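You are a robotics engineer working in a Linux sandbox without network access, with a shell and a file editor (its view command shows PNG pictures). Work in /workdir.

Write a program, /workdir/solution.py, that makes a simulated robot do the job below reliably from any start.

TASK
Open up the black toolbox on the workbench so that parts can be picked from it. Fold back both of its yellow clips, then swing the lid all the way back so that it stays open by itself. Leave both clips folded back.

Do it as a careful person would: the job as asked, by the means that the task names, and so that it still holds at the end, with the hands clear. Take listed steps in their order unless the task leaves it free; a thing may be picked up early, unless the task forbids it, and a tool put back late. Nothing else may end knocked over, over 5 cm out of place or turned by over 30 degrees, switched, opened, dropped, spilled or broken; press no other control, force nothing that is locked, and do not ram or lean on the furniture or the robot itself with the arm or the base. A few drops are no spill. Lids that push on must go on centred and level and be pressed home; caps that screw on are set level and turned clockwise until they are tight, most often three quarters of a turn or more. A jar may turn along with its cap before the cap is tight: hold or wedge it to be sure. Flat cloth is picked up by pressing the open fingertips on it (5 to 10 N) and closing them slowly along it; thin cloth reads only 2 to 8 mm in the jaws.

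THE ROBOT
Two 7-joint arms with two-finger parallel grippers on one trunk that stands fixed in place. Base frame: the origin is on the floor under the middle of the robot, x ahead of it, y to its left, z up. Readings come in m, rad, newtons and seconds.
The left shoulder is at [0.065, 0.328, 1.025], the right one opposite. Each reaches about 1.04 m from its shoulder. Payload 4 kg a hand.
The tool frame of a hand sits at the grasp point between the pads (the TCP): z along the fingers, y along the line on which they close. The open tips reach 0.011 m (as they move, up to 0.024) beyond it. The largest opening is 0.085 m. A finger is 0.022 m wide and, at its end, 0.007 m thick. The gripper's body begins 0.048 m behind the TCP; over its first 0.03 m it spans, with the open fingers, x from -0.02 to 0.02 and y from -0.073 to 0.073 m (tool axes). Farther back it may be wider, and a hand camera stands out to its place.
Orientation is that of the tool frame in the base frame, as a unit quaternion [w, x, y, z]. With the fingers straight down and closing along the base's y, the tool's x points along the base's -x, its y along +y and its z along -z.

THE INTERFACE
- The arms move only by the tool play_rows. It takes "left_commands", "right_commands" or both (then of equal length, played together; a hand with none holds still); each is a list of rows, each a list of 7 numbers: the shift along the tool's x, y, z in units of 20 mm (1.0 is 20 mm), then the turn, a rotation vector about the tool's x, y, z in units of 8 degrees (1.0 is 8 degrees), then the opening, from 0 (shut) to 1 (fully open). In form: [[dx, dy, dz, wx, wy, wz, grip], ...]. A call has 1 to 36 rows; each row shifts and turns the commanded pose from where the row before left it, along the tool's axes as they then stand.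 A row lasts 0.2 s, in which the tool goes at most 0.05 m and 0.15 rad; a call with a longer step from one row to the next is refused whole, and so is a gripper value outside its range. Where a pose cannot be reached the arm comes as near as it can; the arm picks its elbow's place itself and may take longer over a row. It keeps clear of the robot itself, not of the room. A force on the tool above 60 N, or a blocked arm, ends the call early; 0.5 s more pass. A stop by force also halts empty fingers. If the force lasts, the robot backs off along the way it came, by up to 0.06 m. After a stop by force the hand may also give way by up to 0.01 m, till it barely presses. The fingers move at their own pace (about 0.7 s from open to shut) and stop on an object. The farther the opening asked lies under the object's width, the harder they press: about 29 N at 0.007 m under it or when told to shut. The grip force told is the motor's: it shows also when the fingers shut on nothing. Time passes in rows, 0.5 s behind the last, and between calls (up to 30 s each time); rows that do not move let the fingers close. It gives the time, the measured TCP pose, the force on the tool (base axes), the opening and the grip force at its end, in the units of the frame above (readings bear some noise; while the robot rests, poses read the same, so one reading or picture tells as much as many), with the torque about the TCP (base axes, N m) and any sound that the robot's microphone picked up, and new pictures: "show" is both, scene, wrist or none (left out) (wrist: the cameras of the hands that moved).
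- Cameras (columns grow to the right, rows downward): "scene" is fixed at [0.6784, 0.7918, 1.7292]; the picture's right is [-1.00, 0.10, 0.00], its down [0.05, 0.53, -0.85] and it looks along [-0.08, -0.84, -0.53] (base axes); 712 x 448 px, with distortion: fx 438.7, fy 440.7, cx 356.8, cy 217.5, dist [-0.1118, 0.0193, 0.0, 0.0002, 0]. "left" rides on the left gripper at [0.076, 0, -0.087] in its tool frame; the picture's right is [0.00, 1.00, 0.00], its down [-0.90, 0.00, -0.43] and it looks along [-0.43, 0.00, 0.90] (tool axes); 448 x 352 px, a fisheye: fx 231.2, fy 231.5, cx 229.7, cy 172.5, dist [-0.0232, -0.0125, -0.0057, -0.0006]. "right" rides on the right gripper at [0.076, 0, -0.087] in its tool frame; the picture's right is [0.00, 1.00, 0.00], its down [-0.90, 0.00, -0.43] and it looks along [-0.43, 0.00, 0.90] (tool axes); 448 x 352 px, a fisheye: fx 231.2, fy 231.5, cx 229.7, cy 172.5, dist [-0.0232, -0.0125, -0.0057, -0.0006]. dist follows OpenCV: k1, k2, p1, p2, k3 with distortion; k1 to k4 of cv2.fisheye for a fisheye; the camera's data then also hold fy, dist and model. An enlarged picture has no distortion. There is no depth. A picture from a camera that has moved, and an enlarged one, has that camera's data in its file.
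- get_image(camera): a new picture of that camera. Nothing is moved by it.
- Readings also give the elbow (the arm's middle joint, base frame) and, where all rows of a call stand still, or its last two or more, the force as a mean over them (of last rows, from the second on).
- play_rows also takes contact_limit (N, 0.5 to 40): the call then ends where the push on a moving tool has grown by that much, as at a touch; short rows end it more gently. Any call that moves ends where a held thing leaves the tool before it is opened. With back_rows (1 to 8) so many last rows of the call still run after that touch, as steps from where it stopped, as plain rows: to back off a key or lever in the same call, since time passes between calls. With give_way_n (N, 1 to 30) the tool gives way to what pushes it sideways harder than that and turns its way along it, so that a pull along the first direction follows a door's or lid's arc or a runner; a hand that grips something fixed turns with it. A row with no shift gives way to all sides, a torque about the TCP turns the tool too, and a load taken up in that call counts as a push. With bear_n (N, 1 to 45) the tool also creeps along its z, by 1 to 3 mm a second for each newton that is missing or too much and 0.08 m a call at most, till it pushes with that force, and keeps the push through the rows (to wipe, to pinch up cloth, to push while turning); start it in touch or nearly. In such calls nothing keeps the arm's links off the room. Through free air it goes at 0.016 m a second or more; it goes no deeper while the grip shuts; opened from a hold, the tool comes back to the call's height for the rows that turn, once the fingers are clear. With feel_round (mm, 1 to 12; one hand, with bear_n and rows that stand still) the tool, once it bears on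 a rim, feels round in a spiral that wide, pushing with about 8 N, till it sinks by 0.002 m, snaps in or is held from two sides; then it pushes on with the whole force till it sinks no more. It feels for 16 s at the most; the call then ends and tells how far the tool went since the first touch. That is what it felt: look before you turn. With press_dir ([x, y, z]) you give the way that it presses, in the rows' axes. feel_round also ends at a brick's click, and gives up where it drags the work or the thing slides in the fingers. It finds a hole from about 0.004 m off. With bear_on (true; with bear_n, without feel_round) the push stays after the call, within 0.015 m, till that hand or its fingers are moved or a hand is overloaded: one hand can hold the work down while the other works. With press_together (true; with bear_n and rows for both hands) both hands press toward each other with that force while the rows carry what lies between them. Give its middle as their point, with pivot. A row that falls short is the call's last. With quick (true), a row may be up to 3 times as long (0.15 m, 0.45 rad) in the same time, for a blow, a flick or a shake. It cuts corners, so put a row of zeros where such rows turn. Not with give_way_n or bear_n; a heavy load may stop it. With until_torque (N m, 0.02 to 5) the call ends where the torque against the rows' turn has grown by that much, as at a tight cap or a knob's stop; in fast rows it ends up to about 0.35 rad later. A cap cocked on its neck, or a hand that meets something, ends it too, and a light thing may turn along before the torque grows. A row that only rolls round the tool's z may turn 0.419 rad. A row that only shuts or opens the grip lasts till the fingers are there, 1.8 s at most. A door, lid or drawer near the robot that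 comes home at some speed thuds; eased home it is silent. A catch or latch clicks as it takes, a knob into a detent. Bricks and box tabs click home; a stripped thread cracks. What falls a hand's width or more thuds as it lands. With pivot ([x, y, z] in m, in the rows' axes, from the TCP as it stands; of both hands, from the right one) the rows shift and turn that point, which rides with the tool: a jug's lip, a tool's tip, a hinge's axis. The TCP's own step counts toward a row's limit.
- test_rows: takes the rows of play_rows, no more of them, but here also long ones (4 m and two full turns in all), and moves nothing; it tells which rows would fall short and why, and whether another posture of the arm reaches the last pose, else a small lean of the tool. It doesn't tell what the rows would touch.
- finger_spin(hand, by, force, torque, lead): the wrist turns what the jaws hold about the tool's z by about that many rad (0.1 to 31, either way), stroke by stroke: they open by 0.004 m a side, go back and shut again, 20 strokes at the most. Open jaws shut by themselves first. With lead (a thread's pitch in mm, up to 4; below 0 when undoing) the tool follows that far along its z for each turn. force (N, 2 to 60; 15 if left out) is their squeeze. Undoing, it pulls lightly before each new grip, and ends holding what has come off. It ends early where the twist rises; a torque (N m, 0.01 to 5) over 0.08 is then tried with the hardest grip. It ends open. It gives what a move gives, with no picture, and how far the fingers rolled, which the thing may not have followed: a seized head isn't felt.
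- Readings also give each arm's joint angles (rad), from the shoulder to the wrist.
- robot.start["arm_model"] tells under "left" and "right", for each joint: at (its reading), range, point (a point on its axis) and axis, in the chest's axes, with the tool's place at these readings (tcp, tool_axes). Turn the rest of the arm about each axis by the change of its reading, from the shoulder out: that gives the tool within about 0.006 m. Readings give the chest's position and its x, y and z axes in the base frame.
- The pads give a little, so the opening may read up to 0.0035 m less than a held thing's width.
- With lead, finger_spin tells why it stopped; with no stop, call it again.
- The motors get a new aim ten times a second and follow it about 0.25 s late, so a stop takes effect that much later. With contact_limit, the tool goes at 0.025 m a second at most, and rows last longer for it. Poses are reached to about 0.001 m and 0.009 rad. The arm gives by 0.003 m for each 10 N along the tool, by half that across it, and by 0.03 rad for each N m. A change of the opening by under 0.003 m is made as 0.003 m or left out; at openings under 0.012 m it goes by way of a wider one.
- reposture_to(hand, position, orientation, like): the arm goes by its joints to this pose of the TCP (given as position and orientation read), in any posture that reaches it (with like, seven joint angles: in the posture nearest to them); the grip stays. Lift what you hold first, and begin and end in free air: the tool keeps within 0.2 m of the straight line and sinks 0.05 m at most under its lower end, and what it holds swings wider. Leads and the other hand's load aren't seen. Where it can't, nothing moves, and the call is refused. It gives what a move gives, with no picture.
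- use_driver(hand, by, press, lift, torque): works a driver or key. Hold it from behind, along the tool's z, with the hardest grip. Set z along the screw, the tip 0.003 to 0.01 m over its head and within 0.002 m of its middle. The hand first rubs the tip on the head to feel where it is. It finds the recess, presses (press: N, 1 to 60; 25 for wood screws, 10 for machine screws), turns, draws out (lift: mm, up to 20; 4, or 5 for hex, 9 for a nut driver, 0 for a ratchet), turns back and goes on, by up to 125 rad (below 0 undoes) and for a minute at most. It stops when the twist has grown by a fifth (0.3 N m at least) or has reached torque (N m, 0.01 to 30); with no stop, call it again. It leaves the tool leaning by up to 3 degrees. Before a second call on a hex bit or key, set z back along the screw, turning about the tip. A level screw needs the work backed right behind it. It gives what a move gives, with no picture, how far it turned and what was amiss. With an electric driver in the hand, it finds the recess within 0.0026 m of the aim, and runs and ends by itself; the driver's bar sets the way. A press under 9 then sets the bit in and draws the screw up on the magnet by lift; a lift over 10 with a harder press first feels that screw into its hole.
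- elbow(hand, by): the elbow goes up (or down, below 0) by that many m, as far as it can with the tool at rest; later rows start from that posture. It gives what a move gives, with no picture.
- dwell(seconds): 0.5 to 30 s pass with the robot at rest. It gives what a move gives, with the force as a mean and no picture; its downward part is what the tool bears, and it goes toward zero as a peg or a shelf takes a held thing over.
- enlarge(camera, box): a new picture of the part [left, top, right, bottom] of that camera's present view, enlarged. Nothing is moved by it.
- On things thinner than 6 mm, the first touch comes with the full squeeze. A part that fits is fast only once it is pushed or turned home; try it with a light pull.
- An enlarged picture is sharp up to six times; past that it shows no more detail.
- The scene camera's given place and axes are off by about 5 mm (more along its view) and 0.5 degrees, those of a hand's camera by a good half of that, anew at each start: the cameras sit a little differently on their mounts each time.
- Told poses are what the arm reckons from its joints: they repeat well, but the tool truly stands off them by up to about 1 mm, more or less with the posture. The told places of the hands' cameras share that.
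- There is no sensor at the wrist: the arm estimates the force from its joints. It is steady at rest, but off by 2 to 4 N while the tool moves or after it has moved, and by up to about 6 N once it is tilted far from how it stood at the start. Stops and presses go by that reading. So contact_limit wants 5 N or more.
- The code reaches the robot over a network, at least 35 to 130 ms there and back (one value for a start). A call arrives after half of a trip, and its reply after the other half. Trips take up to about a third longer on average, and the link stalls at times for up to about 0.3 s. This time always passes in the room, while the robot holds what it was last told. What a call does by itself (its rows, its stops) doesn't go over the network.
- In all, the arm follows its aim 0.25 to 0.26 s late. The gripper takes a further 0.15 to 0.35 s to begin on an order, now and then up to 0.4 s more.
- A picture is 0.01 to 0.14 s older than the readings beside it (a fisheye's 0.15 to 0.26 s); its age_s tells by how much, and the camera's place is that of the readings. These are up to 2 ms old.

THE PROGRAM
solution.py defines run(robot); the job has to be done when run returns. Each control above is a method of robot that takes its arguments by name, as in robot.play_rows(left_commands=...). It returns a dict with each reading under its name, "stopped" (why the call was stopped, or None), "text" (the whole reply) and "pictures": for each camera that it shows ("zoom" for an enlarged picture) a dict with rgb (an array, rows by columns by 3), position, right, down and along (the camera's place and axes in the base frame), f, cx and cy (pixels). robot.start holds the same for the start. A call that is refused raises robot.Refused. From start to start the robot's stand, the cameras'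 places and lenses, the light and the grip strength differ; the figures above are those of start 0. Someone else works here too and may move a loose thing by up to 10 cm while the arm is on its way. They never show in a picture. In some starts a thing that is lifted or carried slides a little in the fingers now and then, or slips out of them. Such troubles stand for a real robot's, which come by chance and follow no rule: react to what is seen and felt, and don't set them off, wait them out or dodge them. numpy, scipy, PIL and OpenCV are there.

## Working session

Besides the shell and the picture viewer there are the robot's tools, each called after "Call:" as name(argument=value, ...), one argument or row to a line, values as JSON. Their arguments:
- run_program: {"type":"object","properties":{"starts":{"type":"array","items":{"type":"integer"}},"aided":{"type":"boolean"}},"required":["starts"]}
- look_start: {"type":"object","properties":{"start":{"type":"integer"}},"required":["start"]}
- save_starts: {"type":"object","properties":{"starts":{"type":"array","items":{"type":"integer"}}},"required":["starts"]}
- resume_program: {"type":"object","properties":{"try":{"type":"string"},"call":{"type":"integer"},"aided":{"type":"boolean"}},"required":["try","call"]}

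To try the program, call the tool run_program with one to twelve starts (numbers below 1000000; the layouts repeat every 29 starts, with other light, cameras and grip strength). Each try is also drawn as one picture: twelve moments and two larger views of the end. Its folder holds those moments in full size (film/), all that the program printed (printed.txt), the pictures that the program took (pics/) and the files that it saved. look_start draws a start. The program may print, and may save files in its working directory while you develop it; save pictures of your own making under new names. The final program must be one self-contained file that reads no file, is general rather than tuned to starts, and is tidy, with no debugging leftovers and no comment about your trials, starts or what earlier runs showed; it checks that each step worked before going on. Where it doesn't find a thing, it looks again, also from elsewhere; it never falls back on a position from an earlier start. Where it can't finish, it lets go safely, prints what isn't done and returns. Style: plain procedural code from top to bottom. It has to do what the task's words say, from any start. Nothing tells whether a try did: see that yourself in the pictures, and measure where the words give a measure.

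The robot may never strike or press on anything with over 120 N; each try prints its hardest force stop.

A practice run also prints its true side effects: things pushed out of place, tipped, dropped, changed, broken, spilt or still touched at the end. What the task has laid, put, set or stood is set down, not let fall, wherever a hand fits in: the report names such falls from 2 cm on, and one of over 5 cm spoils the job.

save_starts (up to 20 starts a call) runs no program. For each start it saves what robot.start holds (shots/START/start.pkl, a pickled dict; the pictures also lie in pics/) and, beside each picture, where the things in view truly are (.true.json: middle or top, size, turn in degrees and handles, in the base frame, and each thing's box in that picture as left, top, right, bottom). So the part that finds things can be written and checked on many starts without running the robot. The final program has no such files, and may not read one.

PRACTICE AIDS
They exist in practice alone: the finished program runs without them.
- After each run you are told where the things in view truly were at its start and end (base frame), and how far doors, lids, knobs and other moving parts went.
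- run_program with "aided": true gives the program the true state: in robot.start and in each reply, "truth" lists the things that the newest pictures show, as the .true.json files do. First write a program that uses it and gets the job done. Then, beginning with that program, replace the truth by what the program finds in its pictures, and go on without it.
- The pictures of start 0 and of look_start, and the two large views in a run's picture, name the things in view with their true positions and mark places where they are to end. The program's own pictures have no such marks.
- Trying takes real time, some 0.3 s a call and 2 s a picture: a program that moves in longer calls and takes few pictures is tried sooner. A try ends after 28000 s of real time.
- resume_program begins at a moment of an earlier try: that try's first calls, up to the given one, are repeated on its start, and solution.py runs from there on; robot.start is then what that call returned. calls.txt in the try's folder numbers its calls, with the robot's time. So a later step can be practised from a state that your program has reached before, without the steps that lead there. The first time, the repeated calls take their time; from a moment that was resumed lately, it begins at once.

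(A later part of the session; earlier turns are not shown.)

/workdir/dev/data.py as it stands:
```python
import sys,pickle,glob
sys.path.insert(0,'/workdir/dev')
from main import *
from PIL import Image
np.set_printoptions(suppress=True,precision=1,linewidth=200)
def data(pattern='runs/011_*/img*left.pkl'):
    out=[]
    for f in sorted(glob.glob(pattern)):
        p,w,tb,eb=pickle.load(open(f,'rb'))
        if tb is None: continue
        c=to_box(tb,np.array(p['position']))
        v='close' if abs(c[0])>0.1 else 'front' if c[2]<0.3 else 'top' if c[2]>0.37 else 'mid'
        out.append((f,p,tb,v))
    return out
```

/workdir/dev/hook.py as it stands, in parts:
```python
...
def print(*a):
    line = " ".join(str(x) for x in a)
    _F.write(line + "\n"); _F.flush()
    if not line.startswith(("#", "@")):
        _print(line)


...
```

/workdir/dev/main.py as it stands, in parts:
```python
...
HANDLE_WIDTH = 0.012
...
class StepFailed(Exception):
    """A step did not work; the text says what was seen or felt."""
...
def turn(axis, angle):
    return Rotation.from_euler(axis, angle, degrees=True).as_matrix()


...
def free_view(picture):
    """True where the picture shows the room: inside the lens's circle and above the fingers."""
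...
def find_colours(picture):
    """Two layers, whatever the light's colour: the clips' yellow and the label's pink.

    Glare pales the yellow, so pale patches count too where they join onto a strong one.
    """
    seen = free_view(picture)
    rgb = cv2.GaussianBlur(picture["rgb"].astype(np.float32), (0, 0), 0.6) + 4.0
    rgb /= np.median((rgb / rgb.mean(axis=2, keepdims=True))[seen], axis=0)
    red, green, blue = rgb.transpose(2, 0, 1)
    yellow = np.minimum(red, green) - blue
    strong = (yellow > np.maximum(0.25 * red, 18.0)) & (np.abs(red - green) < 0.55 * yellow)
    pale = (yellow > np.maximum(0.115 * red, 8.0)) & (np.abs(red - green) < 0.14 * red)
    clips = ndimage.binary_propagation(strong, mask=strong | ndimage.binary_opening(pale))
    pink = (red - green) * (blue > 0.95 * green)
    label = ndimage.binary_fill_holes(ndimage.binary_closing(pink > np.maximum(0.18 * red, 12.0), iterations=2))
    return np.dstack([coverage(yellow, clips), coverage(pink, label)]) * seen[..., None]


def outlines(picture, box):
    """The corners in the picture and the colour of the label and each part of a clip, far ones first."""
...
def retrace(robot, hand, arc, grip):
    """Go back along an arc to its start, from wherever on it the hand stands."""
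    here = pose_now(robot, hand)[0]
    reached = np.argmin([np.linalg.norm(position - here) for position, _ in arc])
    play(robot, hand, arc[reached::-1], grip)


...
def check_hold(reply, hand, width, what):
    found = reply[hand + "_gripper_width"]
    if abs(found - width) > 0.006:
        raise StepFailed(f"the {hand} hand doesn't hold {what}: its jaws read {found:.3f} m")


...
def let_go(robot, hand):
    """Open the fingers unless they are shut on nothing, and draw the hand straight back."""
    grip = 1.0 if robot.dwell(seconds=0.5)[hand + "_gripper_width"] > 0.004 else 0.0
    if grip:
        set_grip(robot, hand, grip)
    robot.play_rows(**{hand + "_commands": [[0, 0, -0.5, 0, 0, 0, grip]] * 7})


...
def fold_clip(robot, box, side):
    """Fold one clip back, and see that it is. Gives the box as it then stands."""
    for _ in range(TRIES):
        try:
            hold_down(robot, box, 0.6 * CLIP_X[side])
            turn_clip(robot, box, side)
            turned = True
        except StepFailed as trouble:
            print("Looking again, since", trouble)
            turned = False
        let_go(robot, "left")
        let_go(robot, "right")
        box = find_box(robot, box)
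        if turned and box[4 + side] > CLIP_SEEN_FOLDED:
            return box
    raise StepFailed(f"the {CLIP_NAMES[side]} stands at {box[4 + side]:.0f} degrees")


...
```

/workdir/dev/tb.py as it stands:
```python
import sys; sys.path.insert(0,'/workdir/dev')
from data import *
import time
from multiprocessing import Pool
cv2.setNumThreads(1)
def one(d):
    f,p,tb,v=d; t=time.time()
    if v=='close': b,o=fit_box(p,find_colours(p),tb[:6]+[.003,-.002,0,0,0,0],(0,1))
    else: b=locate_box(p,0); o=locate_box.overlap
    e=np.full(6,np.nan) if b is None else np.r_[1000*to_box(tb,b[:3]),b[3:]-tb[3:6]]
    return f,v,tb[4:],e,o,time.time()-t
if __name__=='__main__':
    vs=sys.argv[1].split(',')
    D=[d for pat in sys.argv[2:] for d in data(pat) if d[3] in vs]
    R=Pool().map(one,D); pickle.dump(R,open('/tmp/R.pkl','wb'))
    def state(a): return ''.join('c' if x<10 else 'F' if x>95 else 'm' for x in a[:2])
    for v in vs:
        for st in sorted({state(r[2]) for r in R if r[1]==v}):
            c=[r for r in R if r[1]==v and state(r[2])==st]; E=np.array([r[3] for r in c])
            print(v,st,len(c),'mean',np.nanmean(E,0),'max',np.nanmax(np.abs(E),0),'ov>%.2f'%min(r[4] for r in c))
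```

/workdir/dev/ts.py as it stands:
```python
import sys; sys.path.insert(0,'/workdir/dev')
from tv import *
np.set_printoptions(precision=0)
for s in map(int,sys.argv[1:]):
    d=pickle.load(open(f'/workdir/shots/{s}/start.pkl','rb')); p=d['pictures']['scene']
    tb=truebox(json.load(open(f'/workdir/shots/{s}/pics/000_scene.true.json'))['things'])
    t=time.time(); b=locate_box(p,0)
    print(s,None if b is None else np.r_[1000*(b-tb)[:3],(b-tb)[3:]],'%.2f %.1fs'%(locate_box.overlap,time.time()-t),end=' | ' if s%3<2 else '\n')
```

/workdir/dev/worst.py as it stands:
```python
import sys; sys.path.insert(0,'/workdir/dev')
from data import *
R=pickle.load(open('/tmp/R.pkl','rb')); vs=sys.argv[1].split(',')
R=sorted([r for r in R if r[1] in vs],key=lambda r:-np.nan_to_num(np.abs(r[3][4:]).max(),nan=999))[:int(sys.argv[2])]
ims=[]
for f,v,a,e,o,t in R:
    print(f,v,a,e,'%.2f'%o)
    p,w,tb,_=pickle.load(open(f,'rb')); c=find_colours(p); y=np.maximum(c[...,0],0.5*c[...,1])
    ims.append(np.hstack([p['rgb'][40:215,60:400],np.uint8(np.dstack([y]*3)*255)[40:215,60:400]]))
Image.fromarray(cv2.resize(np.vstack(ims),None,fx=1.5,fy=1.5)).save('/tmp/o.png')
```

```bash
cd /workdir && cat > dev/leak.py <<'EOF'
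import sys; sys.path.insert(0,'/workdir/dev')
from data import *
# for each picture: stats of yellow/red on background (outside the true clips, dilated) and on the clips
D=[d for pat in sys.argv[1:] for d in data(pat) if d[3]!='close']
for f,p,tb,v in D:
    seen=free_view(p)
    rgb=cv2.GaussianBlur(p["rgb"].astype(np.float32),(0,0),0.6)+4
    rgb/=np.median((rgb/rgb.mean(axis=2,keepdims=True))[seen],axis=0)
    r,g,b=rgb.transpose(2,0,1); y=(np.minimum(r,g)-b)/r
    m=np.zeros(seen.shape,np.uint8)
    for o,c in outlines(p,tb[:6]):
        if c==(255,0): cv2.fillConvexPoly(m,cv2.convexHull(np.int32(o)),1)
    ring=(cv2.dilate(m,np.ones((61,61),np.uint8))>0)&~(cv2.dilate(m,np.ones((17,17),np.uint8))>0)&seen
    inner=(cv2.erode(m,np.ones((9,9),np.uint8))>0)&seen
    if inner.sum()==0: continue
    print(f[5:],tb[4:],'view p75 %.3f p85 %.3f p90 %.3f | ring p90 %.3f p99 %.3f | clip p10 %.2f p50 %.2f'%(*np.percentile(y[seen],[75,85,90]),*np.percentile(y[ring],[90,99]),*np.percentile(y[inner],[10,50])))
EOF
python3 dev/leak.py 'runs/016_start14/img*left.pkl' 'runs/016_start3/img*left.pkl'  'runs/016_start1[0135]/img*left.pkl' | cut -c1-150
```

```text
016_start14/img_014_left.pkl [ 0.  0. -0.] view p75 0.064 p85 0.075 p90 0.083 | ring p90 0.077 p99 0.089 | clip p10 0.35 p50 0.39
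016_start14/img_018_left.pkl [ 0.  0. -0.] view p75 0.067 p85 0.078 p90 0.085 | ring p90 0.081 p99 0.095 | clip p10 0.36 p50 0.39
016_start14/img_024_left.pkl [ 0.  0. -0.] view p75 0.073 p85 0.086 p90 0.093 | ring p90 0.089 p99 0.105 | clip p10 0.36 p50 0.39
016_start14/img_048_left.pkl [100.   0.  -0.] view p75 0.070 p85 0.083 p90 0.090 | ring p90 0.080 p99 0.095 | clip p10 0.20 p50 0.26
016_start14/img_054_left.pkl [100.   0.  -0.] view p75 0.068 p85 0.081 p90 0.088 | ring p90 0.079 p99 0.093 | clip p10 0.19 p50 0.26
016_start14/img_078_left.pkl [100. 100.  -0.] view p75 0.068 p85 0.080 p90 0.087 | ring p90 0.079 p99 0.098 | clip p10 0.18 p50 0.25
016_start14/img_084_left.pkl [100. 100.  -0.] view p75 0.069 p85 0.082 p90 0.088 | ring p90 0.081 p99 0.100 | clip p10 0.19 p50 0.25
016_start14/img_122_left.pkl [100. 100. 105.] view p75 0.100 p85 0.110 p90 0.117 | ring p90 0.111 p99 0.126 | clip p10 0.22 p50 0.26
016_start3/img_014_left.pkl [ 0.  0. -0.] view p75 0.053 p85 0.066 p90 0.075 | ring p90 0.067 p99 0.082 | clip p10 0.36 p50 0.38
016_start3/img_018_left.pkl [ 0.  0. -0.] view p75 0.060 p85 0.072 p90 0.078 | ring p90 0.074 p99 0.087 | clip p10 0.35 p50 0.36
016_start3/img_024_left.pkl [ 0.  0. -0.] view p75 0.064 p85 0.075 p90 0.081 | ring p90 0.078 p99 0.091 | clip p10 0.34 p50 0.36
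016_start3/img_048_left.pkl [100.   0.  -0.] view p75 0.065 p85 0.077 p90 0.083 | ring p90 0.075 p99 0.090 | clip p10 0.15 p50 0.25
016_start3/img_054_left.pkl [100.   0.  -0.] view p75 0.062 p85 0.074 p90 0.080 | ring p90 0.072 p99 0.086 | clip p10 0.13 p50 0.25
016_start3/img_078_left.pkl [100.   99.8  -0. ] view p75 0.063 p85 0.075 p90 0.081 | ring p90 0.075 p99 0.093 | clip p10 0.12 p50 0.24
016_start3/img_084_left.pkl [100.   99.8  -0. ] view p75 0.064 p85 0.075 p90 0.081 | ring p90 0.075 p99 0.093 | clip p10 0.12 p50 0.24
016_start3/img_122_left.pkl [100. 100. 105.] view p75 0.087 p85 0.098 p90 0.103 | ring p90 0.100 p99 0.114 | clip p10 0.20 p50 0.24
016_start10/img_014_left.pkl [ 0.  0. -0.] view p75 0.047 p85 0.060 p90 0.068 | ring p90 0.060 p99 0.077 | clip p10 0.37 p50 0.40
016_start10/img_020_left.pkl [ 0.  0. -0.] view p75 0.052 p85 0.065 p90 0.073 | ring p90 0.067 p99 0.085 | clip p10 0.38 p50 0.42
016_start10/img_044_left.pkl [100.   0.  -0.] view p75 0.051 p85 0.063 p90 0.071 | ring p90 0.059 p99 0.075 | clip p10 0.18 p50 0.28
016_start10/img_050_left.pkl [100.   0.  -0.] view p75 0.050 p85 0.063 p90 0.071 | ring p90 0.059 p99 0.076 | clip p10 0.19 p50 0.28
016_start10/img_074_left.pkl [100.   99.9  -0. ] view p75 0.048 p85 0.061 p90 0.070 | ring p90 0.059 p99 0.078 | clip p10 0.18 p50 0.27
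016_start10/img_080_left.pkl [100.   99.9  -0. ] view p75 0.049 p85 0.062 p90 0.070 | ring p90 0.060 p99 0.079 | clip p10 0.18 p50 0.27
016_start10/img_118_left.pkl [100. 100. 105.] view p75 0.073 p85 0.084 p90 0.092 | ring p90 0.085 p99 0.102 | clip p10 0.20 p50 0.25
016_start11/img_014_left.pkl [ 0.  0. -0.] view p75 0.026 p85 0.041 p90 0.064 | ring p90 0.040 p99 0.074 | clip p10 0.34 p50 0.42
016_start11/img_020_left.pkl [ 0.  0. -0.] view p75 0.029 p85 0.043 p90 0.063 | ring p90 0.044 p99 0.075 | clip p10 0.35 p50 0.43
016_start11/img_044_left.pkl [100.   0.  -0.] view p75 0.027 p85 0.042 p90 0.062 | ring p90 0.037 p99 0.070 | clip p10 0.18 p50 0.24
016_start11/img_050_left.pkl [100.   0.  -0.] view p75 0.029 p85 0.044 p90 0.063 | ring p90 0.040 p99 0.071 | clip p10 0.18 p50 0.25
016_start11/img_074_left.pkl [100.   99.8  -0. ] view p75 0.028 p85 0.043 p90 0.060 | ring p90 0.037 p99 0.070 | clip p10 0.17 p50 0.23
016_start11/img_080_left.pkl [100.   99.8  -0. ] view p75 0.029 p85 0.044 p90 0.062 | ring p90 0.037 p99 0.070 | clip p10 0.17 p50 0.23
016_start11/img_118_left.pkl [100. 100. 105.] view p75 0.031 p85 0.045 p90 0.056 | ring p90 0.034 p99 0.056 | clip p10 0.17 p50 0.22
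016_start13/img_014_left.pkl [ 0.  0. -0.] view p75 0.027 p85 0.039 p90 0.049 | ring p90 0.040 p99 0.062 | clip p10 0.32 p50 0.35
016_start13/img_020_left.pkl [ 0.  0. -0.] view p75 0.027 p85 0.039 p90 0.049 | ring p90 0.042 p99 0.069 | clip p10 0.34 p50 0.37
016_start13/img_044_left.pkl [100.   0.  -0.] view p75 0.027 p85 0.039 p90 0.048 | ring p90 0.035 p99 0.058 | clip p10 0.18 p50 0.31
016_start13/img_050_left.pkl [100.   0.  -0.] view p75 0.026 p85 0.038 p90 0.049 | ring p90 0.035 p99 0.057 | clip p10 0.18 p50 0.30
016_start13/img_074_left.pkl [100. 100.  -0.] view p75 0.026 p85 0.038 p90 0.048 | ring p90 0.031 p99 0.057 | clip p10 0.18 p50 0.28
016_start13/img_080_left.pkl [100. 100.  -0.] view p75 0.026 p85 0.039 p90 0.049 | ring p90 0.032 p99 0.056 | clip p10 0.18 p50 0.28
016_start13/img_118_left.pkl [100. 100. 105.] view p75 0.032 p85 0.044 p90 0.055 | ring p90 0.039 p99 0.061 | clip p10 0.18 p50 0.27
016_start15/img_014_left.pkl [ 0.  0. -0.] view p75 0.049 p85 0.061 p90 0.071 | ring p90 0.059 p99 0.075 | clip p10 0.36 p50 0.40
016_start15/img_018_left.pkl [ 0.  0. -0.] view p75 0.049 p85 0.062 p90 0.070 | ring p90 0.060 p99 0.078 | clip p10 0.38 p50 0.41
016_start15/img_024_left.pkl [ 0.  0. -0.] view p75 0.050 p85 0.062 p90 0.070 | ring p90 0.062 p99 0.079 | clip p10 0.38 p50 0.40
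016_start15/img_048_left.pkl [99.9  0.  -0. ] view p75 0.049 p85 0.062 p90 0.070 | ring p90 0.057 p99 0.073 | clip p10 0.21 p50 0.30
016_start15/img_054_left.pkl [99.9  0.  -0. ] view p75 0.047 p85 0.060 p90 0.069 | ring p90 0.056 p99 0.072 | clip p10 0.21 p50 0.30
016_start15/img_078_left.pkl [100. 100.  -0.] view p75 0.046 p85 0.060 p90 0.069 | ring p90 0.056 p99 0.075 | clip p10 0.21 p50 0.28
016_start15/img_084_left.pkl [100. 100.  -0.] view p75 0.047 p85 0.061 p90 0.069 | ring p90 0.057 p99 0.075 | clip p10 0.21 p50 0.29
016_start15/img_122_left.pkl [100. 100. 105.] view p75 0.069 p85 0.081 p90 0.088 | ring p90 0.080 p99 0.094 | clip p10 0.21 p50 0.28
```

```bash
cd /workdir && cat > dev/leak2.py <<'EOF'
import sys; sys.path.insert(0,'/workdir/dev')
from data import *
import collections
D=[d for pat in sys.argv[1:] for d in data(pat) if d[3]=='front']
S=collections.defaultdict(list)
for f,p,tb,v in D:
    seen=free_view(p)
    rgb=cv2.GaussianBlur(p["rgb"].astype(np.float32),(0,0),0.6)+4
    rgb/=np.median((rgb/rgb.mean(axis=2,keepdims=True))[seen],axis=0)
    r,g,b=rgb.transpose(2,0,1); Y=np.minimum(r,g)-b; y=Y/r
    strong=(Y>np.maximum(.25*r,18))&(np.abs(r-g)<.55*Y)
    O=[o for o,c in outlines(p,tb[:6]) if c==(255,0)]
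    row=[]
    for k in (0,1):
        m=np.zeros(seen.shape,np.uint8)
        for o in O[3*k:3*k+3]: cv2.fillConvexPoly(m,cv2.convexHull(np.int32(o)),1)
        m=(cv2.dilate(m,np.ones((7,7),np.uint8))>0)&seen
        row+=[strong[m].sum(),np.sort(y[m])[-30]]
    bg=np.percentile(y[seen&~strong],85)
    S[f.split('/')[1]].append(row+[bg,np.median(r[seen])])
for k,v in S.items():
    v=np.array(v); print(k,'min strong px',v[:,[0,2]].min(0),'min top30 y',np.round(100*v[:,[1,3]].min(0)),'bg %.3f-%.3f'%(v[:,4].min(),v[:,4].max()),'lum',v[:,5].mean().round())
EOF
python3 dev/leak2.py 'runs/011_*/img*left.pkl' 'runs/015_*/img*left.pkl' 'runs/016_*/img*left.pkl' | cut -c1-150
```

```text
011_start1 min strong px [500. 872.] min top30 y [40. 42.] bg 0.040-0.048 lum 138.0
011_start2 min strong px [834. 917.] min top30 y [38. 43.] bg 0.043-0.054 lum 128.0
011_start3 min strong px [351. 791.] min top30 y [37. 41.] bg 0.058-0.091 lum 116.0
011_start4 min strong px [864. 994.] min top30 y [35. 38.] bg 0.059-0.075 lum 133.0
011_start6 min strong px [ 553. 1080.] min top30 y [43. 43.] bg 0.036-0.041 lum 114.0
011_start7 min strong px [410. 731.] min top30 y [41. 42.] bg 0.046-0.057 lum 121.0
011_start8 min strong px [771. 693.] min top30 y [42. 43.] bg 0.059-0.080 lum 118.0
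011_start9 min strong px [550. 737.] min top30 y [42. 40.] bg 0.045-0.059 lum 132.0
015_start3 min strong px [ 365. 1190.] min top30 y [37. 41.] bg 0.060-0.091 lum 115.0
015_start6 min strong px [ 513. 1314.] min top30 y [43. 44.] bg 0.032-0.039 lum 121.0
015_start8 min strong px [ 724. 1306.] min top30 y [42. 44.] bg 0.061-0.087 lum 120.0
015_start9 min strong px [ 547. 1282.] min top30 y [43. 43.] bg 0.045-0.058 lum 127.0
016_start10 min strong px [ 527. 1312.] min top30 y [42. 45.] bg 0.055-0.082 lum 141.0
016_start11 min strong px [ 457. 1250.] min top30 y [41. 43.] bg 0.034-0.043 lum 125.0
016_start12 min strong px [ 877. 1300.] min top30 y [37. 41.] bg 0.032-0.035 lum 112.0
016_start13 min strong px [ 640. 1273.] min top30 y [36. 43.] bg 0.034-0.041 lum 127.0
016_start14 min strong px [ 609. 1286.] min top30 y [39. 42.] bg 0.072-0.108 lum 109.0
016_start15 min strong px [ 825. 1308.] min top30 y [40. 44.] bg 0.057-0.078 lum 119.0
016_start16 min strong px [ 639. 1332.] min top30 y [41. 44.] bg 0.049-0.072 lum 129.0
016_start3 min strong px [ 387. 1205.] min top30 y [37. 41.] bg 0.061-0.096 lum 116.0
```

```bash
cd /workdir && cp dev/main.py dev/main_v2.py && python3 - <<'EOF'
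s=open('dev/main.py').read()
old='''    Glare pales the yellow, so pale patches count too where they join onto a strong one.
'''
new='''    Glare pales the yellow, so what is just yellower than the room counts too, next to a strong patch.
'''
assert old in s; s=s.replace(old,new)
old='''    pale = (yellow > np.maximum(0.115 * red, 8.0)) & (np.abs(red - green) < 0.14 * red)
'''
new='''    room = max(0.065, np.percentile((yellow / red)[seen & ~strong], 85))
    pale = (yellow > np.maximum((room + 0.042) * red, 8.0)) & (np.abs(red - green) < 0.14 * red)
'''
assert old in s; s=s.replace(old,new)
open('dev/main.py','w').write(s)
EOF
time python3 dev/tb.py front,close 'runs/015_*/img*left.pkl' 'runs/016_*/img*left.pkl'; python3 dev/worst.py front 4;  python3 dev/ts.py $(seq 0 39)
```

```text
front FF 38 mean [-0.9 -1.1 -3.1  0.4 -5.  -1.9] max [ 6.3  7.1  9.8  1.5 14.5  3.8] ov>0.87
front Fc 26 mean [-0.7 -0.7 -3.9 -0.5 -2.7  0.9] max [ 5.6  5.9 10.7  1.4  6.7  1.6] ov>0.89
front cc 27 mean [-0.4 -0.8 -3.9 -0.5  2.8  1.3] max [ 5.3  6.  10.4  1.1  3.9  2.5] ov>0.93
close Fc 12 mean [-0.4  3.8  0.   0.   0.   0. ] max [ 5.  10.1  0.   0.   0.   0. ] ov>0.70
close cc 12 mean [-0.1  3.1  0.   0.   0.   0. ] max [5.  9.3 0.  0.  0.  0. ] ov>0.81
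runs/015_start3/img_082_left.pkl front [100. 100.  -0.] [ -2.   -3.3  -4.    1.5 -14.5  -1.7] 0.87
runs/015_start3/img_092_left.pkl front [100. 100.  -0.] [ -1.7  -4.5  -4.4   0.7 -12.2  -3.5] 0.89
runs/016_start3/img_084_left.pkl front [100.   99.8  -0. ] [ -1.9  -4.1  -3.7   1.1 -11.3  -2.3] 0.88
runs/016_start3/img_122_left.pkl front [100. 100. 105.] [-2.2 -3.3 -3.3  0.9 -8.3 -2.3] 0.90
0 [-1.  1.  3.  0.  2.  1.] 0.90 2.0s | 1 [-10.  -0. -12.  -1.   0.   0.] 0.60 2.2s | 2 [  7.  10. -13.  -0.   0.   0.] 0.76 1.4s
3 [ -7. -15.  -1.  -1.   0.   0.] 0.65 1.7s | 4 [-10.  -0. -12.  -1.   3.   0.] 0.73 1.8s | 5 [ 1.  9. -2.  0.  0.  0.] 0.80 1.5s
6 [ 12.  -2. -13.  -0.   1.   0.] 0.72 1.7s | 7 [ 2.  3. -9. -0.  0.  1.] 0.88 1.8s | 8 [-7. -8.  8. -0.  0.  0.] 0.68 2.0s
9 [-2.  4. -3. -0.  1.  1.] 0.89 1.7s | 10 [-1.  1.  3. -0.  3.  0.] 0.73 1.6s | 11 [-12.   8.  -2.  -1.   0.   0.] 0.70 1.5s
12 [-3. -9.  7.  1.  0.  0.] 0.74 1.6s | 13 [-8. -4.  7. -0.  1.  1.] 0.88 2.0s | 14 [-9.  2. -2. -0.  0.  0.] 0.63 1.9s
15 [-27.   5. -25.  -1.   0.   0.] 0.57 1.9s | 16 [-7. -3. -8.  0.  0.  0.] 0.79 1.5s | 17 [ -6. -10.  -7.  -1.   2.   0.] 0.72 1.7s
18 [ 4.  1. -2. -0.  0.  0.] 0.64 2.0s | 19 [ 2. -4. -6. -1.  3.  0.] 0.74 1.6s | 20 [13.  1.  8. -1.  2.  0.] 0.72 1.7s
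21 [ 4. -9. -9. -0.  2.  0.] 0.74 1.7s | 22 [-4. 21. -1.  2.  0.  0.] 0.54 2.1s | 23 [ 2. -3. -0.  0.  0.  1.] 0.79 1.6s
24 [  5. -10.   1.  -0.   2.   2.] 0.92 2.1s | 25 [ 12.  -8. -11.  -0.   2.   0.] 0.73 1.9s | 26 [  5.  -8. -17.  -1.   0.   0.] 0.64 1.7s
27 [ 2.  3. -1. -1.  4.  0.] 0.76 1.7s | 28 [-1.  4.  3. -1.  0.  0.] 0.65 1.9s | 29 [-6. 14. -7. -1.  0.  0.] 0.69 1.5s
30 [21. -1.  0. -1.  2.  0.] 0.68 1.6s | 31 [-18.   3. -16.  -1.   0.   0.] 0.64 1.9s | 32 [ 4.  1. -4. -0.  1.  0.] 0.88 1.8s
33 [ 1. 12. 15. -1.  0.  0.] 0.61 2.0s | 34 [-18.  -6. -13.  -0.   0.   0.] 0.67 2.2s | 35 [  4.   3. -12.  -1.   2.   0.] 0.75 1.6s
36 [-13.  -4.  -9.  -1.   1.   0.] 0.68 1.8s | 37 [-7.  5. -8.  0.  1.  1.] 0.89 1.9s | 38 [-4. 17.  1. -0.  0.  0.] 0.58 2.0s
39 [-6.  3. -9. -0.  0.  0.] 0.65 2.6s | 
real	2m11.502s
user	4m8.627s
sys	0m0.249s
```

```bash
cd /workdir && cat dev/partial.py dev/sum.py; ls runs/016_start14 runs/016_start14/film; tail -5 runs/016_start14/log.txt | cut -c1-220
```

```text
_swing = swing_back
_PART = [66.0, 78.0, 89.0]


def swing_back(robot, box, start):
    global LID_STOP
    if _PART:
        LID_STOP = _PART.pop(0)
    try:
        _swing(robot, box, start)
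    finally:
        LID_STOP = 105.0
import sys,re,glob,numpy as np
for d in sys.argv[1:]:
    L=open(d+'/log.txt').read().split('\n'); print('==',d)
    B=[l for l in L if l.startswith('@ box') and 'err' in l][1:]
    if B:
        E=np.array([[float(x) for x in l.split('err')[1].strip(' []').split()] for l in B])
        print('  box err min',E.min(0),'max',E.max(0),'overlap',min(l.split(']')[1][:5] for l in B),'close',[l.split(']')[1][1:5] for l in L if l.startswith('@ close')])
    else:
        B=[l for l in L if l.startswith('@ box') and 'None' not in l][1:]
        if B: print('  overlap',min(l.split(']')[1][:5] for l in B),'last',B[-1].split(']')[0][6:],'close',[l.split(']')[1][1:5] for l in L if l.startswith('@ close')])
    for l in L:
        if l.startswith('@ lid') or (l and l[0] not in '#@B') or 'heard' in l or 'blocked' in l or 'reach' in l or 'REFUSED' in l or l.startswith('@ box None'): print('  ',l[:200])
runs/016_start14:
calls.txt
film
film.png
img_010_scene.pkl
img_014_left.pkl
img_018_left.pkl
img_024_left.pkl
img_031_left.pkl
img_048_left.pkl
img_054_left.pkl
img_061_left.pkl
img_078_left.pkl
img_084_left.pkl
img_122_left.pkl
img_126_right.pkl
log.txt
pics
printed.txt
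solution.py

runs/016_start14/film:
00_0s.png
01_27s.png
02_39s.png
03_60s.png
04_81s.png
05_99s.png
06_113s.png
07_134s.png
08_158s.png
09_187s.png
10_208s.png
11_243s.png
# 120 235s find_box>travel l 1 [0.059 0.28  0.15 ] F [-0.  1. -2.] w 0.0853 q [-1.6  0.9 -1.7  2.   0.1  0.6  1. ] [100. 100. 105.] 
@ box [ 0.6206  0.0873  0.952  42.272  97.1401 89.4103] 0.70 err [ -3.7   9.    2.   -2.5  -2.9 -10.6]
# 124 242s see_lid>travel r 10 [-0.349 -0.18   0.299] F [-4. -1. -1.] w 0.0853 q [-1.9  0.5 -2.   1.7 -0.2  0.9  0.8] [100. 100. 105.] 
@ lid_angle 103.0 105.0 0.51
Both clips are folded back and the lid stands open.
```

View /workdir/start0/pics/000_scene.png

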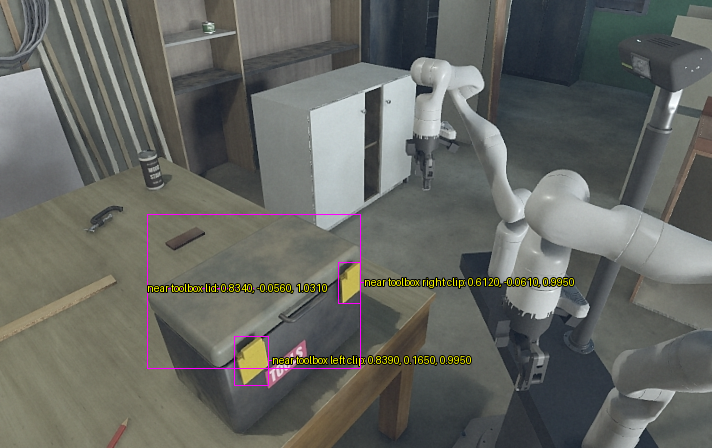

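```bash
cd /workdir && python3 - <<'EOF'
s=open('dev/main.py').read()
old='''        let_go(robot, "right")
        retrace(robot, "left", arc, 0.0)
        raise
'''
new='''        let_go(robot, "right")
        check_hold(robot.dwell(seconds=0.5), "left", HANDLE_WIDTH, "the handle")
        retrace(robot, "left", arc, 0.0)
        raise
'''
assert old in s; s=s.replace(old,new)
open('dev/main.py','w').write(s)
EOF
cat > dev/disturb.py <<'EOF'


_fold, _open, _turn = fold_clip, open_lid, turn_clip
_OFF = [np.array([0.07, -0.07, 0, 8, 0, 0]), np.array([-0.07, 0.07, 0, -8, 0, 0]), np.array([0.07, 0.07, 0, 0, 0, 0])]
_STOPS = [None, 35.0, None, 60.0]


def fold_clip(robot, box, side):
    return _fold(robot, box + _OFF[side], side)


def open_lid(robot, box):
    return _open(robot, box + _OFF[2])


_play = play
_CUT = [14, None, 20, None]


def play(robot, hand, poses, grip, **limits):
    if inspect.stack()[1].function == "turn_clip" and not limits and _CUT:
        cut = _CUT.pop(0)
        if cut:
            _play(robot, hand, poses[:cut], grip)
            raise StepFailed("(emulated slip)")
    return _play(robot, hand, poses, grip, **limits)
EOF
cat dev/main.py dev/hook.py dev/disturb.py > solution.py
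```

```text
(no output)
```

Call:
run_program(
  starts=[6,8,9,14],
  aided=true,
)

```text
start 6: the program ran to its end; ended at 444 s after 251 calls; force stops 0; side effects: none; picture: runs/017_start6/film.png
truly, at the start (base frame, m): near toolbox left clip middle [0.733, 0.201, 0.995], turned to 0.0 degrees (shut 0.0, open 100.0); near toolbox right clip middle [0.506, -0.026, 0.995], turned to 0.0 degrees (shut 0.0, open 100.0); near toolbox lid middle [0.728, -0.021, 1.031], turned to -0.0 degrees (shut 0.0, open 105.0)
truly, at the end (base frame, m): near toolbox left clip middle [0.705, 0.231, 0.931], turned to 100.0 degrees (shut 0.0, open 100.0); near toolbox right clip middle [0.484, 0.0, 0.931], turned to 100.0 degrees (shut 0.0, open 100.0); near toolbox lid middle [0.876, -0.155, 1.129], turned to 105.0 degrees (shut 0.0, open 105.0)
truly, parts that move: near toolbox left clip turns from 0 (shut) to 100 (open) degrees: 0 at the start, 0 to 100 on the way, 100 at the end; near toolbox right clip turns from 0 (shut) to 100 (open) degrees: 0 at the start, 0 to 100 on the way, 100 at the end; near toolbox lid turns from 0 (shut) to 105 (open) degrees: -0 at the start, -0 to 105 on the way, 105 at the end
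Looking again, since the toolbox has been moved
Looking again, since (emulated slip)
Looking again, since the toolbox has been moved
Looking again, since (emulated slip)
Looking again, since the toolbox has been moved
Both clips are folded back and the lid stands open.

start 8: the program ran to its end; ended at 439 s after 251 calls; force stops 0; side effects: none; picture: runs/017_start8/film.png
truly, at the start (base frame, m): near toolbox left clip middle [0.839, 0.165, 0.995], turned to 0.0 degrees (shut 0.0, open 100.0); near toolbox right clip middle [0.612, -0.061, 0.995], turned to 0.0 degrees (shut 0.0, open 100.0); near toolbox lid middle [0.834, -0.056, 1.031], turned to -0.0 degrees (shut 0.0, open 105.0)
truly, at the end (base frame, m): near toolbox left clip middle [0.812, 0.191, 0.931], turned to 100.0 degrees (shut 0.0, open 100.0); near toolbox right clip middle [0.59, -0.039, 0.931], turned to 100.0 degrees (shut 0.0, open 100.0); near toolbox lid middle [0.982, -0.196, 1.129], turned to 105.0 degrees (shut 0.0, open 105.0)
truly, parts that move: near toolbox left clip turns from 0 (shut) to 100 (open) degrees: 0 at the start, 0 to 100 on the way, 100 at the end; near toolbox right clip turns from 0 (shut) to 100 (open) degrees: 0 at the start, 0 to 100 on the way, 100 at the end; near toolbox lid turns from 0 (shut) to 105 (open) degrees: -0 at the start, -0 to 105 on the way, 105 at the end
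Looking again, since the toolbox has been moved
Looking again, since (emulated slip)
Looking again, since the toolbox has been moved
Looking again, since (emulated slip)
Looking again, since the toolbox has been moved
Both clips are folded back and the lid stands open.

start 9: the program ran to its end; ended at 433 s after 251 calls; force stops 0; side effects: none; picture: runs/017_start9/film.png
truly, at the start (base frame, m): near toolbox left clip middle [0.697, 0.165, 0.995], turned to 0.0 degrees (shut 0.0, open 100.0); near toolbox right clip middle [0.471, -0.061, 0.995], turned to 0.0 degrees (shut 0.0, open 100.0); near toolbox lid middle [0.692, -0.056, 1.031], turned to -0.0 degrees (shut 0.0, open 105.0)
truly, at the end (base frame, m): near toolbox left clip middle [0.67, 0.199, 0.931], turned to 100.0 degrees (shut 0.0, open 100.0); near toolbox right clip middle [0.447, -0.031, 0.931], turned to 100.0 degrees (shut 0.0, open 100.0); near toolbox lid middle [0.84, -0.188, 1.129], turned to 105.0 degrees (shut 0.0, open 105.0)
truly, parts that move: near toolbox left clip turns from 0 (shut) to 100 (open) degrees: 0 at the start, 0 to 100 on the way, 100 at the end; near toolbox right clip turns from 0 (shut) to 100 (open) degrees: 0 at the start, 0 to 100 on the way, 100 at the end; near toolbox lid turns from 0 (shut) to 105 (open) degrees: -0 at the start, -0 to 105 on the way, 105 at the end
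Looking again, since the toolbox has been moved
Looking again, since (emulated slip)
Looking again, since the toolbox has been moved
Looking again, since (emulated slip)
Looking again, since the toolbox has been moved
Both clips are folded back and the lid stands open.

start 14: the program ran to its end; ended at 587 s after 339 calls; force stops 0; side effects: none; picture: runs/017_start14/film.png
truly, at the start (base frame, m): near toolbox left clip middle [0.733, 0.201, 0.995], turned to 0.0 degrees (shut 0.0, open 100.0); near toolbox right clip middle [0.506, -0.026, 0.995], turned to 0.0 degrees (shut 0.0, open 100.0); near toolbox lid middle [0.728, -0.021, 1.031], turned to -0.0 degrees (shut 0.0, open 105.0)
truly, at the end (base frame, m): near toolbox left clip middle [0.724, 0.221, 0.931], turned to 100.0 degrees (shut 0.0, open 100.0); near toolbox right clip middle [0.494, -0.002, 0.931], turned to 100.0 degrees (shut 0.0, open 100.0); near toolbox lid middle [0.882, -0.171, 1.129], turned to 105.0 degrees (shut 0.0, open 105.0)
truly, parts that move: near toolbox left clip turns from 0 (shut) to 100 (open) degrees: 0 at the start, 0 to 100 on the way, 100 at the end; near toolbox right clip turns from 0 (shut) to 100 (open) degrees: 0 at the start, 0 to 100 on the way, 100 at the end; near toolbox lid turns from 0 (shut) to 105 (open) degrees: -0 at the start, -0 to 105 on the way, 105 at the end
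Looking again, since the toolbox has been moved
Looking again, since (emulated slip)
Looking again, since the toolbox has been moved
Looking again, since (emulated slip)
Looking again, since the toolbox has been moved
Looking again, since the lid doesn't come up
Looking again, since the lid doesn't come up
Both clips are folded back and the lid stands open.
```

```bash
cd /workdir && grep -n "" runs/017_start14/log.txt | awk -F: '$1>125' | cut -c1-260 | grep -v "let_go" | head -70
```

```text
128:# 235 399s retrace l 15 [0.002 0.023 0.091] F [-0.  6. 13.] w 0.0115 q [-0.5  0.6 -0.7  2.1  0.8 -0.6  1.5] [100. 100.  -0.] heard: thud
129:Looking again, since the lid doesn't come up
134:# 243 414s travel l 16 [0.06  0.28  0.151] F [ 0.  1. -3.] w 0.0853 q [-1.4  0.3 -0.8  2.   2.2 -1.1 -1.1] [100. 100.  -0.] 
135:@ box [ 0.6359  0.0762  0.9395 44.0472 96.0489 96.6556] 0.92 err [ -1.   -6.5 -10.5  -0.6  -4.   -3.3]
136:# 247 420s travel r 6 [-0.349 -0.18   0.299] F [-4. -1. -1.] w 0.0853 q [-0.6 -0.  -0.1  1.7 -1.   1.3  1.5] [100. 100.  -0.] 
137:@ lid_angle 0.0 -0.0 0.77
138:# 251 426s travel r 12 [-0.09  -0.144  0.162] F [-3.  1.  0.] w 0.0 q [ 0.2  0.4 -0.1  1.5 -0.2  0.5  0.3] [100. 100.  -0.] 
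139:# 253 428s travel l 1 [0.06 0.28 0.15] F [-1.  1. -2.] w 0.0853 q [-1.3  0.3 -0.8  2.   2.2 -1.1 -1.1] [100. 100.  -0.] 
140:@ box [ 0.6357  0.0763  0.9398 44.0594 95.9421 96.7768] 0.92 err [ -1.   -6.3 -10.2  -0.6  -4.1  -3.2]
141:# 257 434s hold_down r 2 [-0.091 -0.144  0.145] F [-4. -1.  2.] w 0.0 q [ 0.2  0.4 -0.1  1.6 -0.2  0.4  0.3] [100. 100.  -0.] stopped in row 2 (right hand): the force on the tool changed by as much as was asked; the commanded pose now l
142:# 258 437s open_lid>raise_and_hand_over>hold_down r 12 [-0.091 -0.143  0.144] F [-10.   2.  25.] w 0.0 q [ 0.2  0.4 -0.2  1.6 -0.2  0.4  0.3] [100. 100.  -0.] 
143:# 260 442s travel l 16 [0.    0.076 0.1  ] F [-0.  1. -2.] w 0.0511 q [-0.6  0.5 -0.8  2.2  1.  -0.6  1.3] [100. 100.  -0.] 
144:# 262 445s grasp l 3 [0.001 0.03  0.083] F [ 0.  4. -2.] w 0.0511 q [-0.4  0.6 -0.7  2.1  0.8 -0.6  1.4] [100. 100.  -0.] 
145:# 263 447s raise_and_hand_over>grasp>set_grip l 1 [-0.001  0.027  0.091] F [-0.  2. 10.] w 0.0115 q [-0.4  0.6 -0.7  2.1  0.8 -0.6  1.4] [100. 100.  -0.] 
147:# 268 456s travel r 11 [-0.35  -0.182  0.298] F [-4. -1.  1.] w 0.0853 q [-0.5 -0.  -0.   1.7 -1.   1.3  1.5] [100. 100.  -0.] 
148:# 270 460s raise_and_hand_over l 15 [ 0.002 -0.009  0.205] F [-3.  9. -1.] w 0.0112 q [-0.5  0.8 -1.6  1.4  0.9  0.9  1.4] [100.  100.   22.4] 
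151:# 277 471s retrace l 15 [0.002 0.023 0.091] F [ 1.  1. 12.] w 0.0115 q [-0.4  0.6 -0.6  2.1  0.9 -0.6  1.4] [100. 100.  -0.] heard: thud
152:Looking again, since the lid doesn't come up
157:# 285 486s travel l 16 [0.06  0.28  0.151] F [-1.  1. -1.] w 0.0853 q [-1.1  0.3 -0.6  2.   2.1 -1.1 -1.1] [100. 100.  -0.] 
158:@ box [ 0.641   0.0745  0.9402 43.6372 96.2626 97.2428] 0.92 err [-0.9 -6.  -9.8 -0.6 -3.7 -2.8]
159:# 289 492s travel r 6 [-0.35  -0.179  0.299] F [-5. -1.  0.] w 0.0853 q [-0.5 -0.  -0.   1.7 -1.   1.3  1.5] [100. 100.  -0.] 
160:@ lid_angle 0.0 -0.0 0.76
161:# 293 498s travel r 12 [-0.091 -0.143  0.165] F [-5.  1. -0.] w 0.0 q [ 0.2  0.4 -0.1  1.5 -0.2  0.5  0.3] [100. 100.  -0.] 
162:# 295 500s travel l 1 [0.06 0.28 0.15] F [-1.  2. -3.] w 0.0853 q [-1.1  0.3 -0.6  2.   2.1 -1.1 -1.1] [100. 100.  -0.] 
163:@ box [ 0.6416  0.0747  0.9401 43.6904 95.9257 96.8881] 0.91 err [-0.4 -6.3 -9.9 -0.5 -4.1 -3.1]
164:# 299 506s hold_down r 3 [-0.091 -0.143  0.145] F [-4. -1.  1.] w 0.0 q [ 0.2  0.4 -0.1  1.6 -0.2  0.4  0.4] [100. 100.  -0.] stopped in row 2 (right hand): the force on the tool changed by as much as was asked; the commanded pose now l
165:# 300 509s open_lid>raise_and_hand_over>hold_down r 12 [-0.091 -0.143  0.144] F [-11.   1.  26.] w 0.0 q [ 0.2  0.4 -0.1  1.6 -0.2  0.4  0.4] [100. 100.  -0.] 
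166:# 302 514s travel l 16 [-0.001  0.077  0.1  ] F [-0.  2. -2.] w 0.0511 q [-0.5  0.5 -0.7  2.2  1.  -0.6  1.3] [100. 100.  -0.] 
167:# 304 518s grasp l 3 [-0.     0.03   0.084] F [-1.  5. -1.] w 0.0515 q [-0.4  0.6 -0.6  2.1  0.9 -0.6  1.4] [100. 100.  -0.] 
168:# 305 519s raise_and_hand_over>grasp>set_grip l 1 [-0.001  0.027  0.091] F [-0. -1.  8.] w 0.0115 q [-0.4  0.6 -0.6  2.1  0.9 -0.6  1.4] [100. 100.  -0.] 
170:# 310 528s travel r 11 [-0.352 -0.18   0.299] F [-3. -1. -1.] w 0.0853 q [-0.5 -0.   0.   1.7 -1.   1.3  1.5] [100. 100.  -0.] 
171:# 312 533s raise_and_hand_over l 15 [ 0.    -0.008  0.207] F [-0.  9.  1.] w 0.0115 q [-0.5  0.8 -1.6  1.4  0.9  0.9  1.4] [100.  100.   22.8] 
172:# 314 541s travel r 15 [-0.288 -0.143  0.15 ] F [-6. -3.  0.] w 0.0853 q [ 1.8 -1.6  1.4  2.2  0.4  0.1  2.3] [100.  100.   22.9] 
173:# 316 546s grasp r 4 [-0.211 -0.124  0.16 ] F [-6. -2. -2.] w 0.0853 q [ 2.1 -1.5  1.5  2.2  0.4 -0.1  2.3] [100.  100.   22.9] 
174:# 317 548s take_lid_side>grasp>set_grip r 1 [-0.211 -0.123  0.159] F [-7. -1. -2.] w 0.059 q [ 2.1 -1.6  1.5  2.2  0.4 -0.1  2.3] [100.  100.   23.1] 
177:# 323 559s travel l 16 [0.058 0.281 0.15 ] F [-1.  1. -3.] w 0.0853 q [-1.5  1.1 -1.8  2.   0.4  0.7  0.7] [100.  100.   23.1] 
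178:# 324 560s open_lid>swing_back>set_grip r 1 [-0.21  -0.123  0.159] F [-6.  1. -2.] w 0.067 q [ 2.1 -1.6  1.5  2.2  0.4 -0.1  2.3] [100.  100.   21.9] 
179:# 326 567s swing_back r 23 [-0.211 -0.335  0.237] F [-4. -3. -1.] w 0.0662 q [ 2.  -1.6  1.3  1.8 -0.2  0.1  1.6] [100.  100.   99.2] 
180:# 328 571s swing_back r 11 [-0.21  -0.359  0.227] F [-8.  6.  1.] w 0.0673 q [ 2.  -1.6  1.3  1.7 -0.3  0.1  1.5] [100. 100. 105.] 
183:# 333 579s travel l 1 [0.059 0.28  0.15 ] F [-1.  1. -3.] w 0.0853 q [-1.5  1.1 -1.8  2.   0.4  0.7  0.7] [100. 100. 105.] 
184:@ box [ 0.643   0.074   0.9407 43.7916 95.7746 97.3134] 0.90 err [-0.3 -6.  -9.3 -0.3 -4.2 -2.7]
185:# 337 585s travel r 10 [-0.349 -0.18   0.3  ] F [-3. -1. -0.] w 0.0853 q [ 1.3 -0.4  1.2  1.7 -0.3  0.9  0.9] [100. 100. 105.] 
186:@ lid_angle 102.0 105.0 0.57
187:Both clips are folded back and the lid stands open.
```

```bash
cd /workdir && cat > dev/cal.py <<'EOF'
import sys,re,glob,numpy as np
sys.path.insert(0,'/workdir/dev')
from data import *
for d in sys.argv[1:]:
    L=open(d+'/log.txt').read().split('\n'); T=[];E=[];err=None
    for l in L:
        if l.startswith('@ box') and 'err' in l:
            err=np.array([float(x) for x in l.split('err')[1].strip(' []').split()])
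        if 'hold_down r 12' in l:
            p=np.array([float(x) for x in re.search(r'r 12 \[([^\]]*)\]',l).group(1).split()])
            T.append(1000*p[2]+err[2]); E.append(err[:3])
    f,p,tb,v=[x for x in data(d+'/img*left.pkl') if x[3]=='front'][0]
    A=np.array([p['right'],p['down'],p['along']])@turn('z',tb[3])
    E=np.array(E)
    fix=np.array([e-A[2]*e[2]/A[2][2] for e in E])
    print(d[5:],'touch+err',np.array(T),'err',E.mean(0),'cam',A@E.mean(0),'after',fix.mean(0),'along',A[2])
EOF
python3 dev/cal.py runs/015_* runs/016_* | cut -c1-200; grep -h "@ close" runs/016_*/log.txt
```

```text
015_start3 touch+err [131.2 131.9 132.1] err [-2.2 -2.1 -4.9] cam [1.8 0.8 5.4] after [-1.7  1.3  0. ] along [-0.1 -0.6 -0.8]
015_start6 touch+err [134.2 133.3 133.5] err [-0.5 -0.9 -5. ] cam [0.4 2.1 4.6] after [-0.1  2.5  0. ] along [-0.1 -0.6 -0.8]
015_start8 touch+err [133.8 134.1 133.9] err [0.7 3.  0.3] cam [-0.3  2.4 -2. ] after [0.6 2.8 0. ] along [-0.1 -0.6 -0.8]
015_start9 touch+err [133.4 133.3 133.1] err [ 1.8 -2.  -6.1] cam [-2.  2.  6.] after [2.3 2.2 0. ] along [-0.1 -0.6 -0.8]
016_start10 touch+err [134.  134.6 134. ] err [-2.5 -2.9 -3.8] cam [ 2.  -0.5  4.9] after [-2.1 -0.3  0. ] along [-0.1 -0.6 -0.8]
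016_start11 touch+err [135.9 135.4 135.2] err [ 1.8  5.  -5.2] cam [-1.   7.2  1.3] after [2.5 8.5 0. ] along [-0.1 -0.6 -0.8]
016_start12 touch+err [133.  133.1 133.2] err [-5.7  5.  -3.9] cam [6.3 5.7 0.9] after [-5.3  7.6  0. ] along [-0.1 -0.6 -0.8]
016_start13 touch+err [134.2 134.1 134.6] err [ 3.5 -0.1 -1.7] cam [-3.5  1.3  1.2] after [3.7 1.  0. ] along [-0.1 -0.6 -0.8]
016_start14 touch+err [134.6 134.3 134.1] err [ -0.4  -6.3 -10.3] cam [-0.5  0.7 12.1] after [ 0.6  0.8 -0. ] along [-0.1 -0.6 -0.8]
016_start15 touch+err [133.7 133.6 133.5] err [ 0.2  1.7 -0.1] cam [ 0.1  1.4 -0.9] after [0.2 1.7 0. ] along [-0.1 -0.6 -0.8]
016_start16 touch+err [131.7 132.3 132.3] err [-2.4 -3.5 -1.9] cam [ 1.9 -2.   3.7] after [-2.2 -2.2  0. ] along [-0.1 -0.6 -0.8]
016_start3 touch+err [131.  132.1 131.3] err [-1.8 -3.4 -3.9] cam [ 1.2 -0.8  5.2] after [-1.4 -0.8 -0. ] along [-0.1 -0.6 -0.8]
@ close [-0.0017  0.0015] 0.84 err [-0.0013 -0.0022 -0.0043]
@ close [-0.0014  0.002 ] 0.75 err [-0.0012 -0.0023 -0.0038]
@ close [-0.0016  0.0014] 0.86 err [-0.004   0.0066 -0.0054]
@ close [0.0001 0.002 ] 0.80 err [-0.0028  0.0069 -0.0053]
@ close [-0.0009  0.0007] 0.84 err [-0.0076  0.0001 -0.0042]
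@ close [-0.      0.0014] 0.82 err [-0.0076  0.001  -0.004 ]
@ close [-0.0015  0.0023] 0.84 err [ 0.0011  0.0042 -0.0016]
@ close [-0.0005  0.0007] 0.76 err [ 0.0019  0.0031 -0.0017]
@ close [-0.0036  0.0058] 0.86 err [ 0.0001  0.001  -0.01  ]
@ close [-0.0003  0.0022] 0.74 err [ 0.0033 -0.002  -0.0106]
@ close [-0.0005  0.001 ] 0.86 err [-0.0012  0.0027 -0.0001]
@ close [0.0007 0.0013] 0.81 err [-0.0004  0.0025 -0.0001]
@ close [-0.0013  0.001 ] 0.87 err [-0.0004 -0.0029 -0.0023]
@ close [-0.0006  0.0003] 0.77 err [-0.0001 -0.0034 -0.002 ]
@ close [-0.0014  0.0013] 0.86 err [-0.0001 -0.0018 -0.0041]
@ close [-0.0016  0.0028] 0.82 err [-0.0005 -0.001  -0.0038]
```

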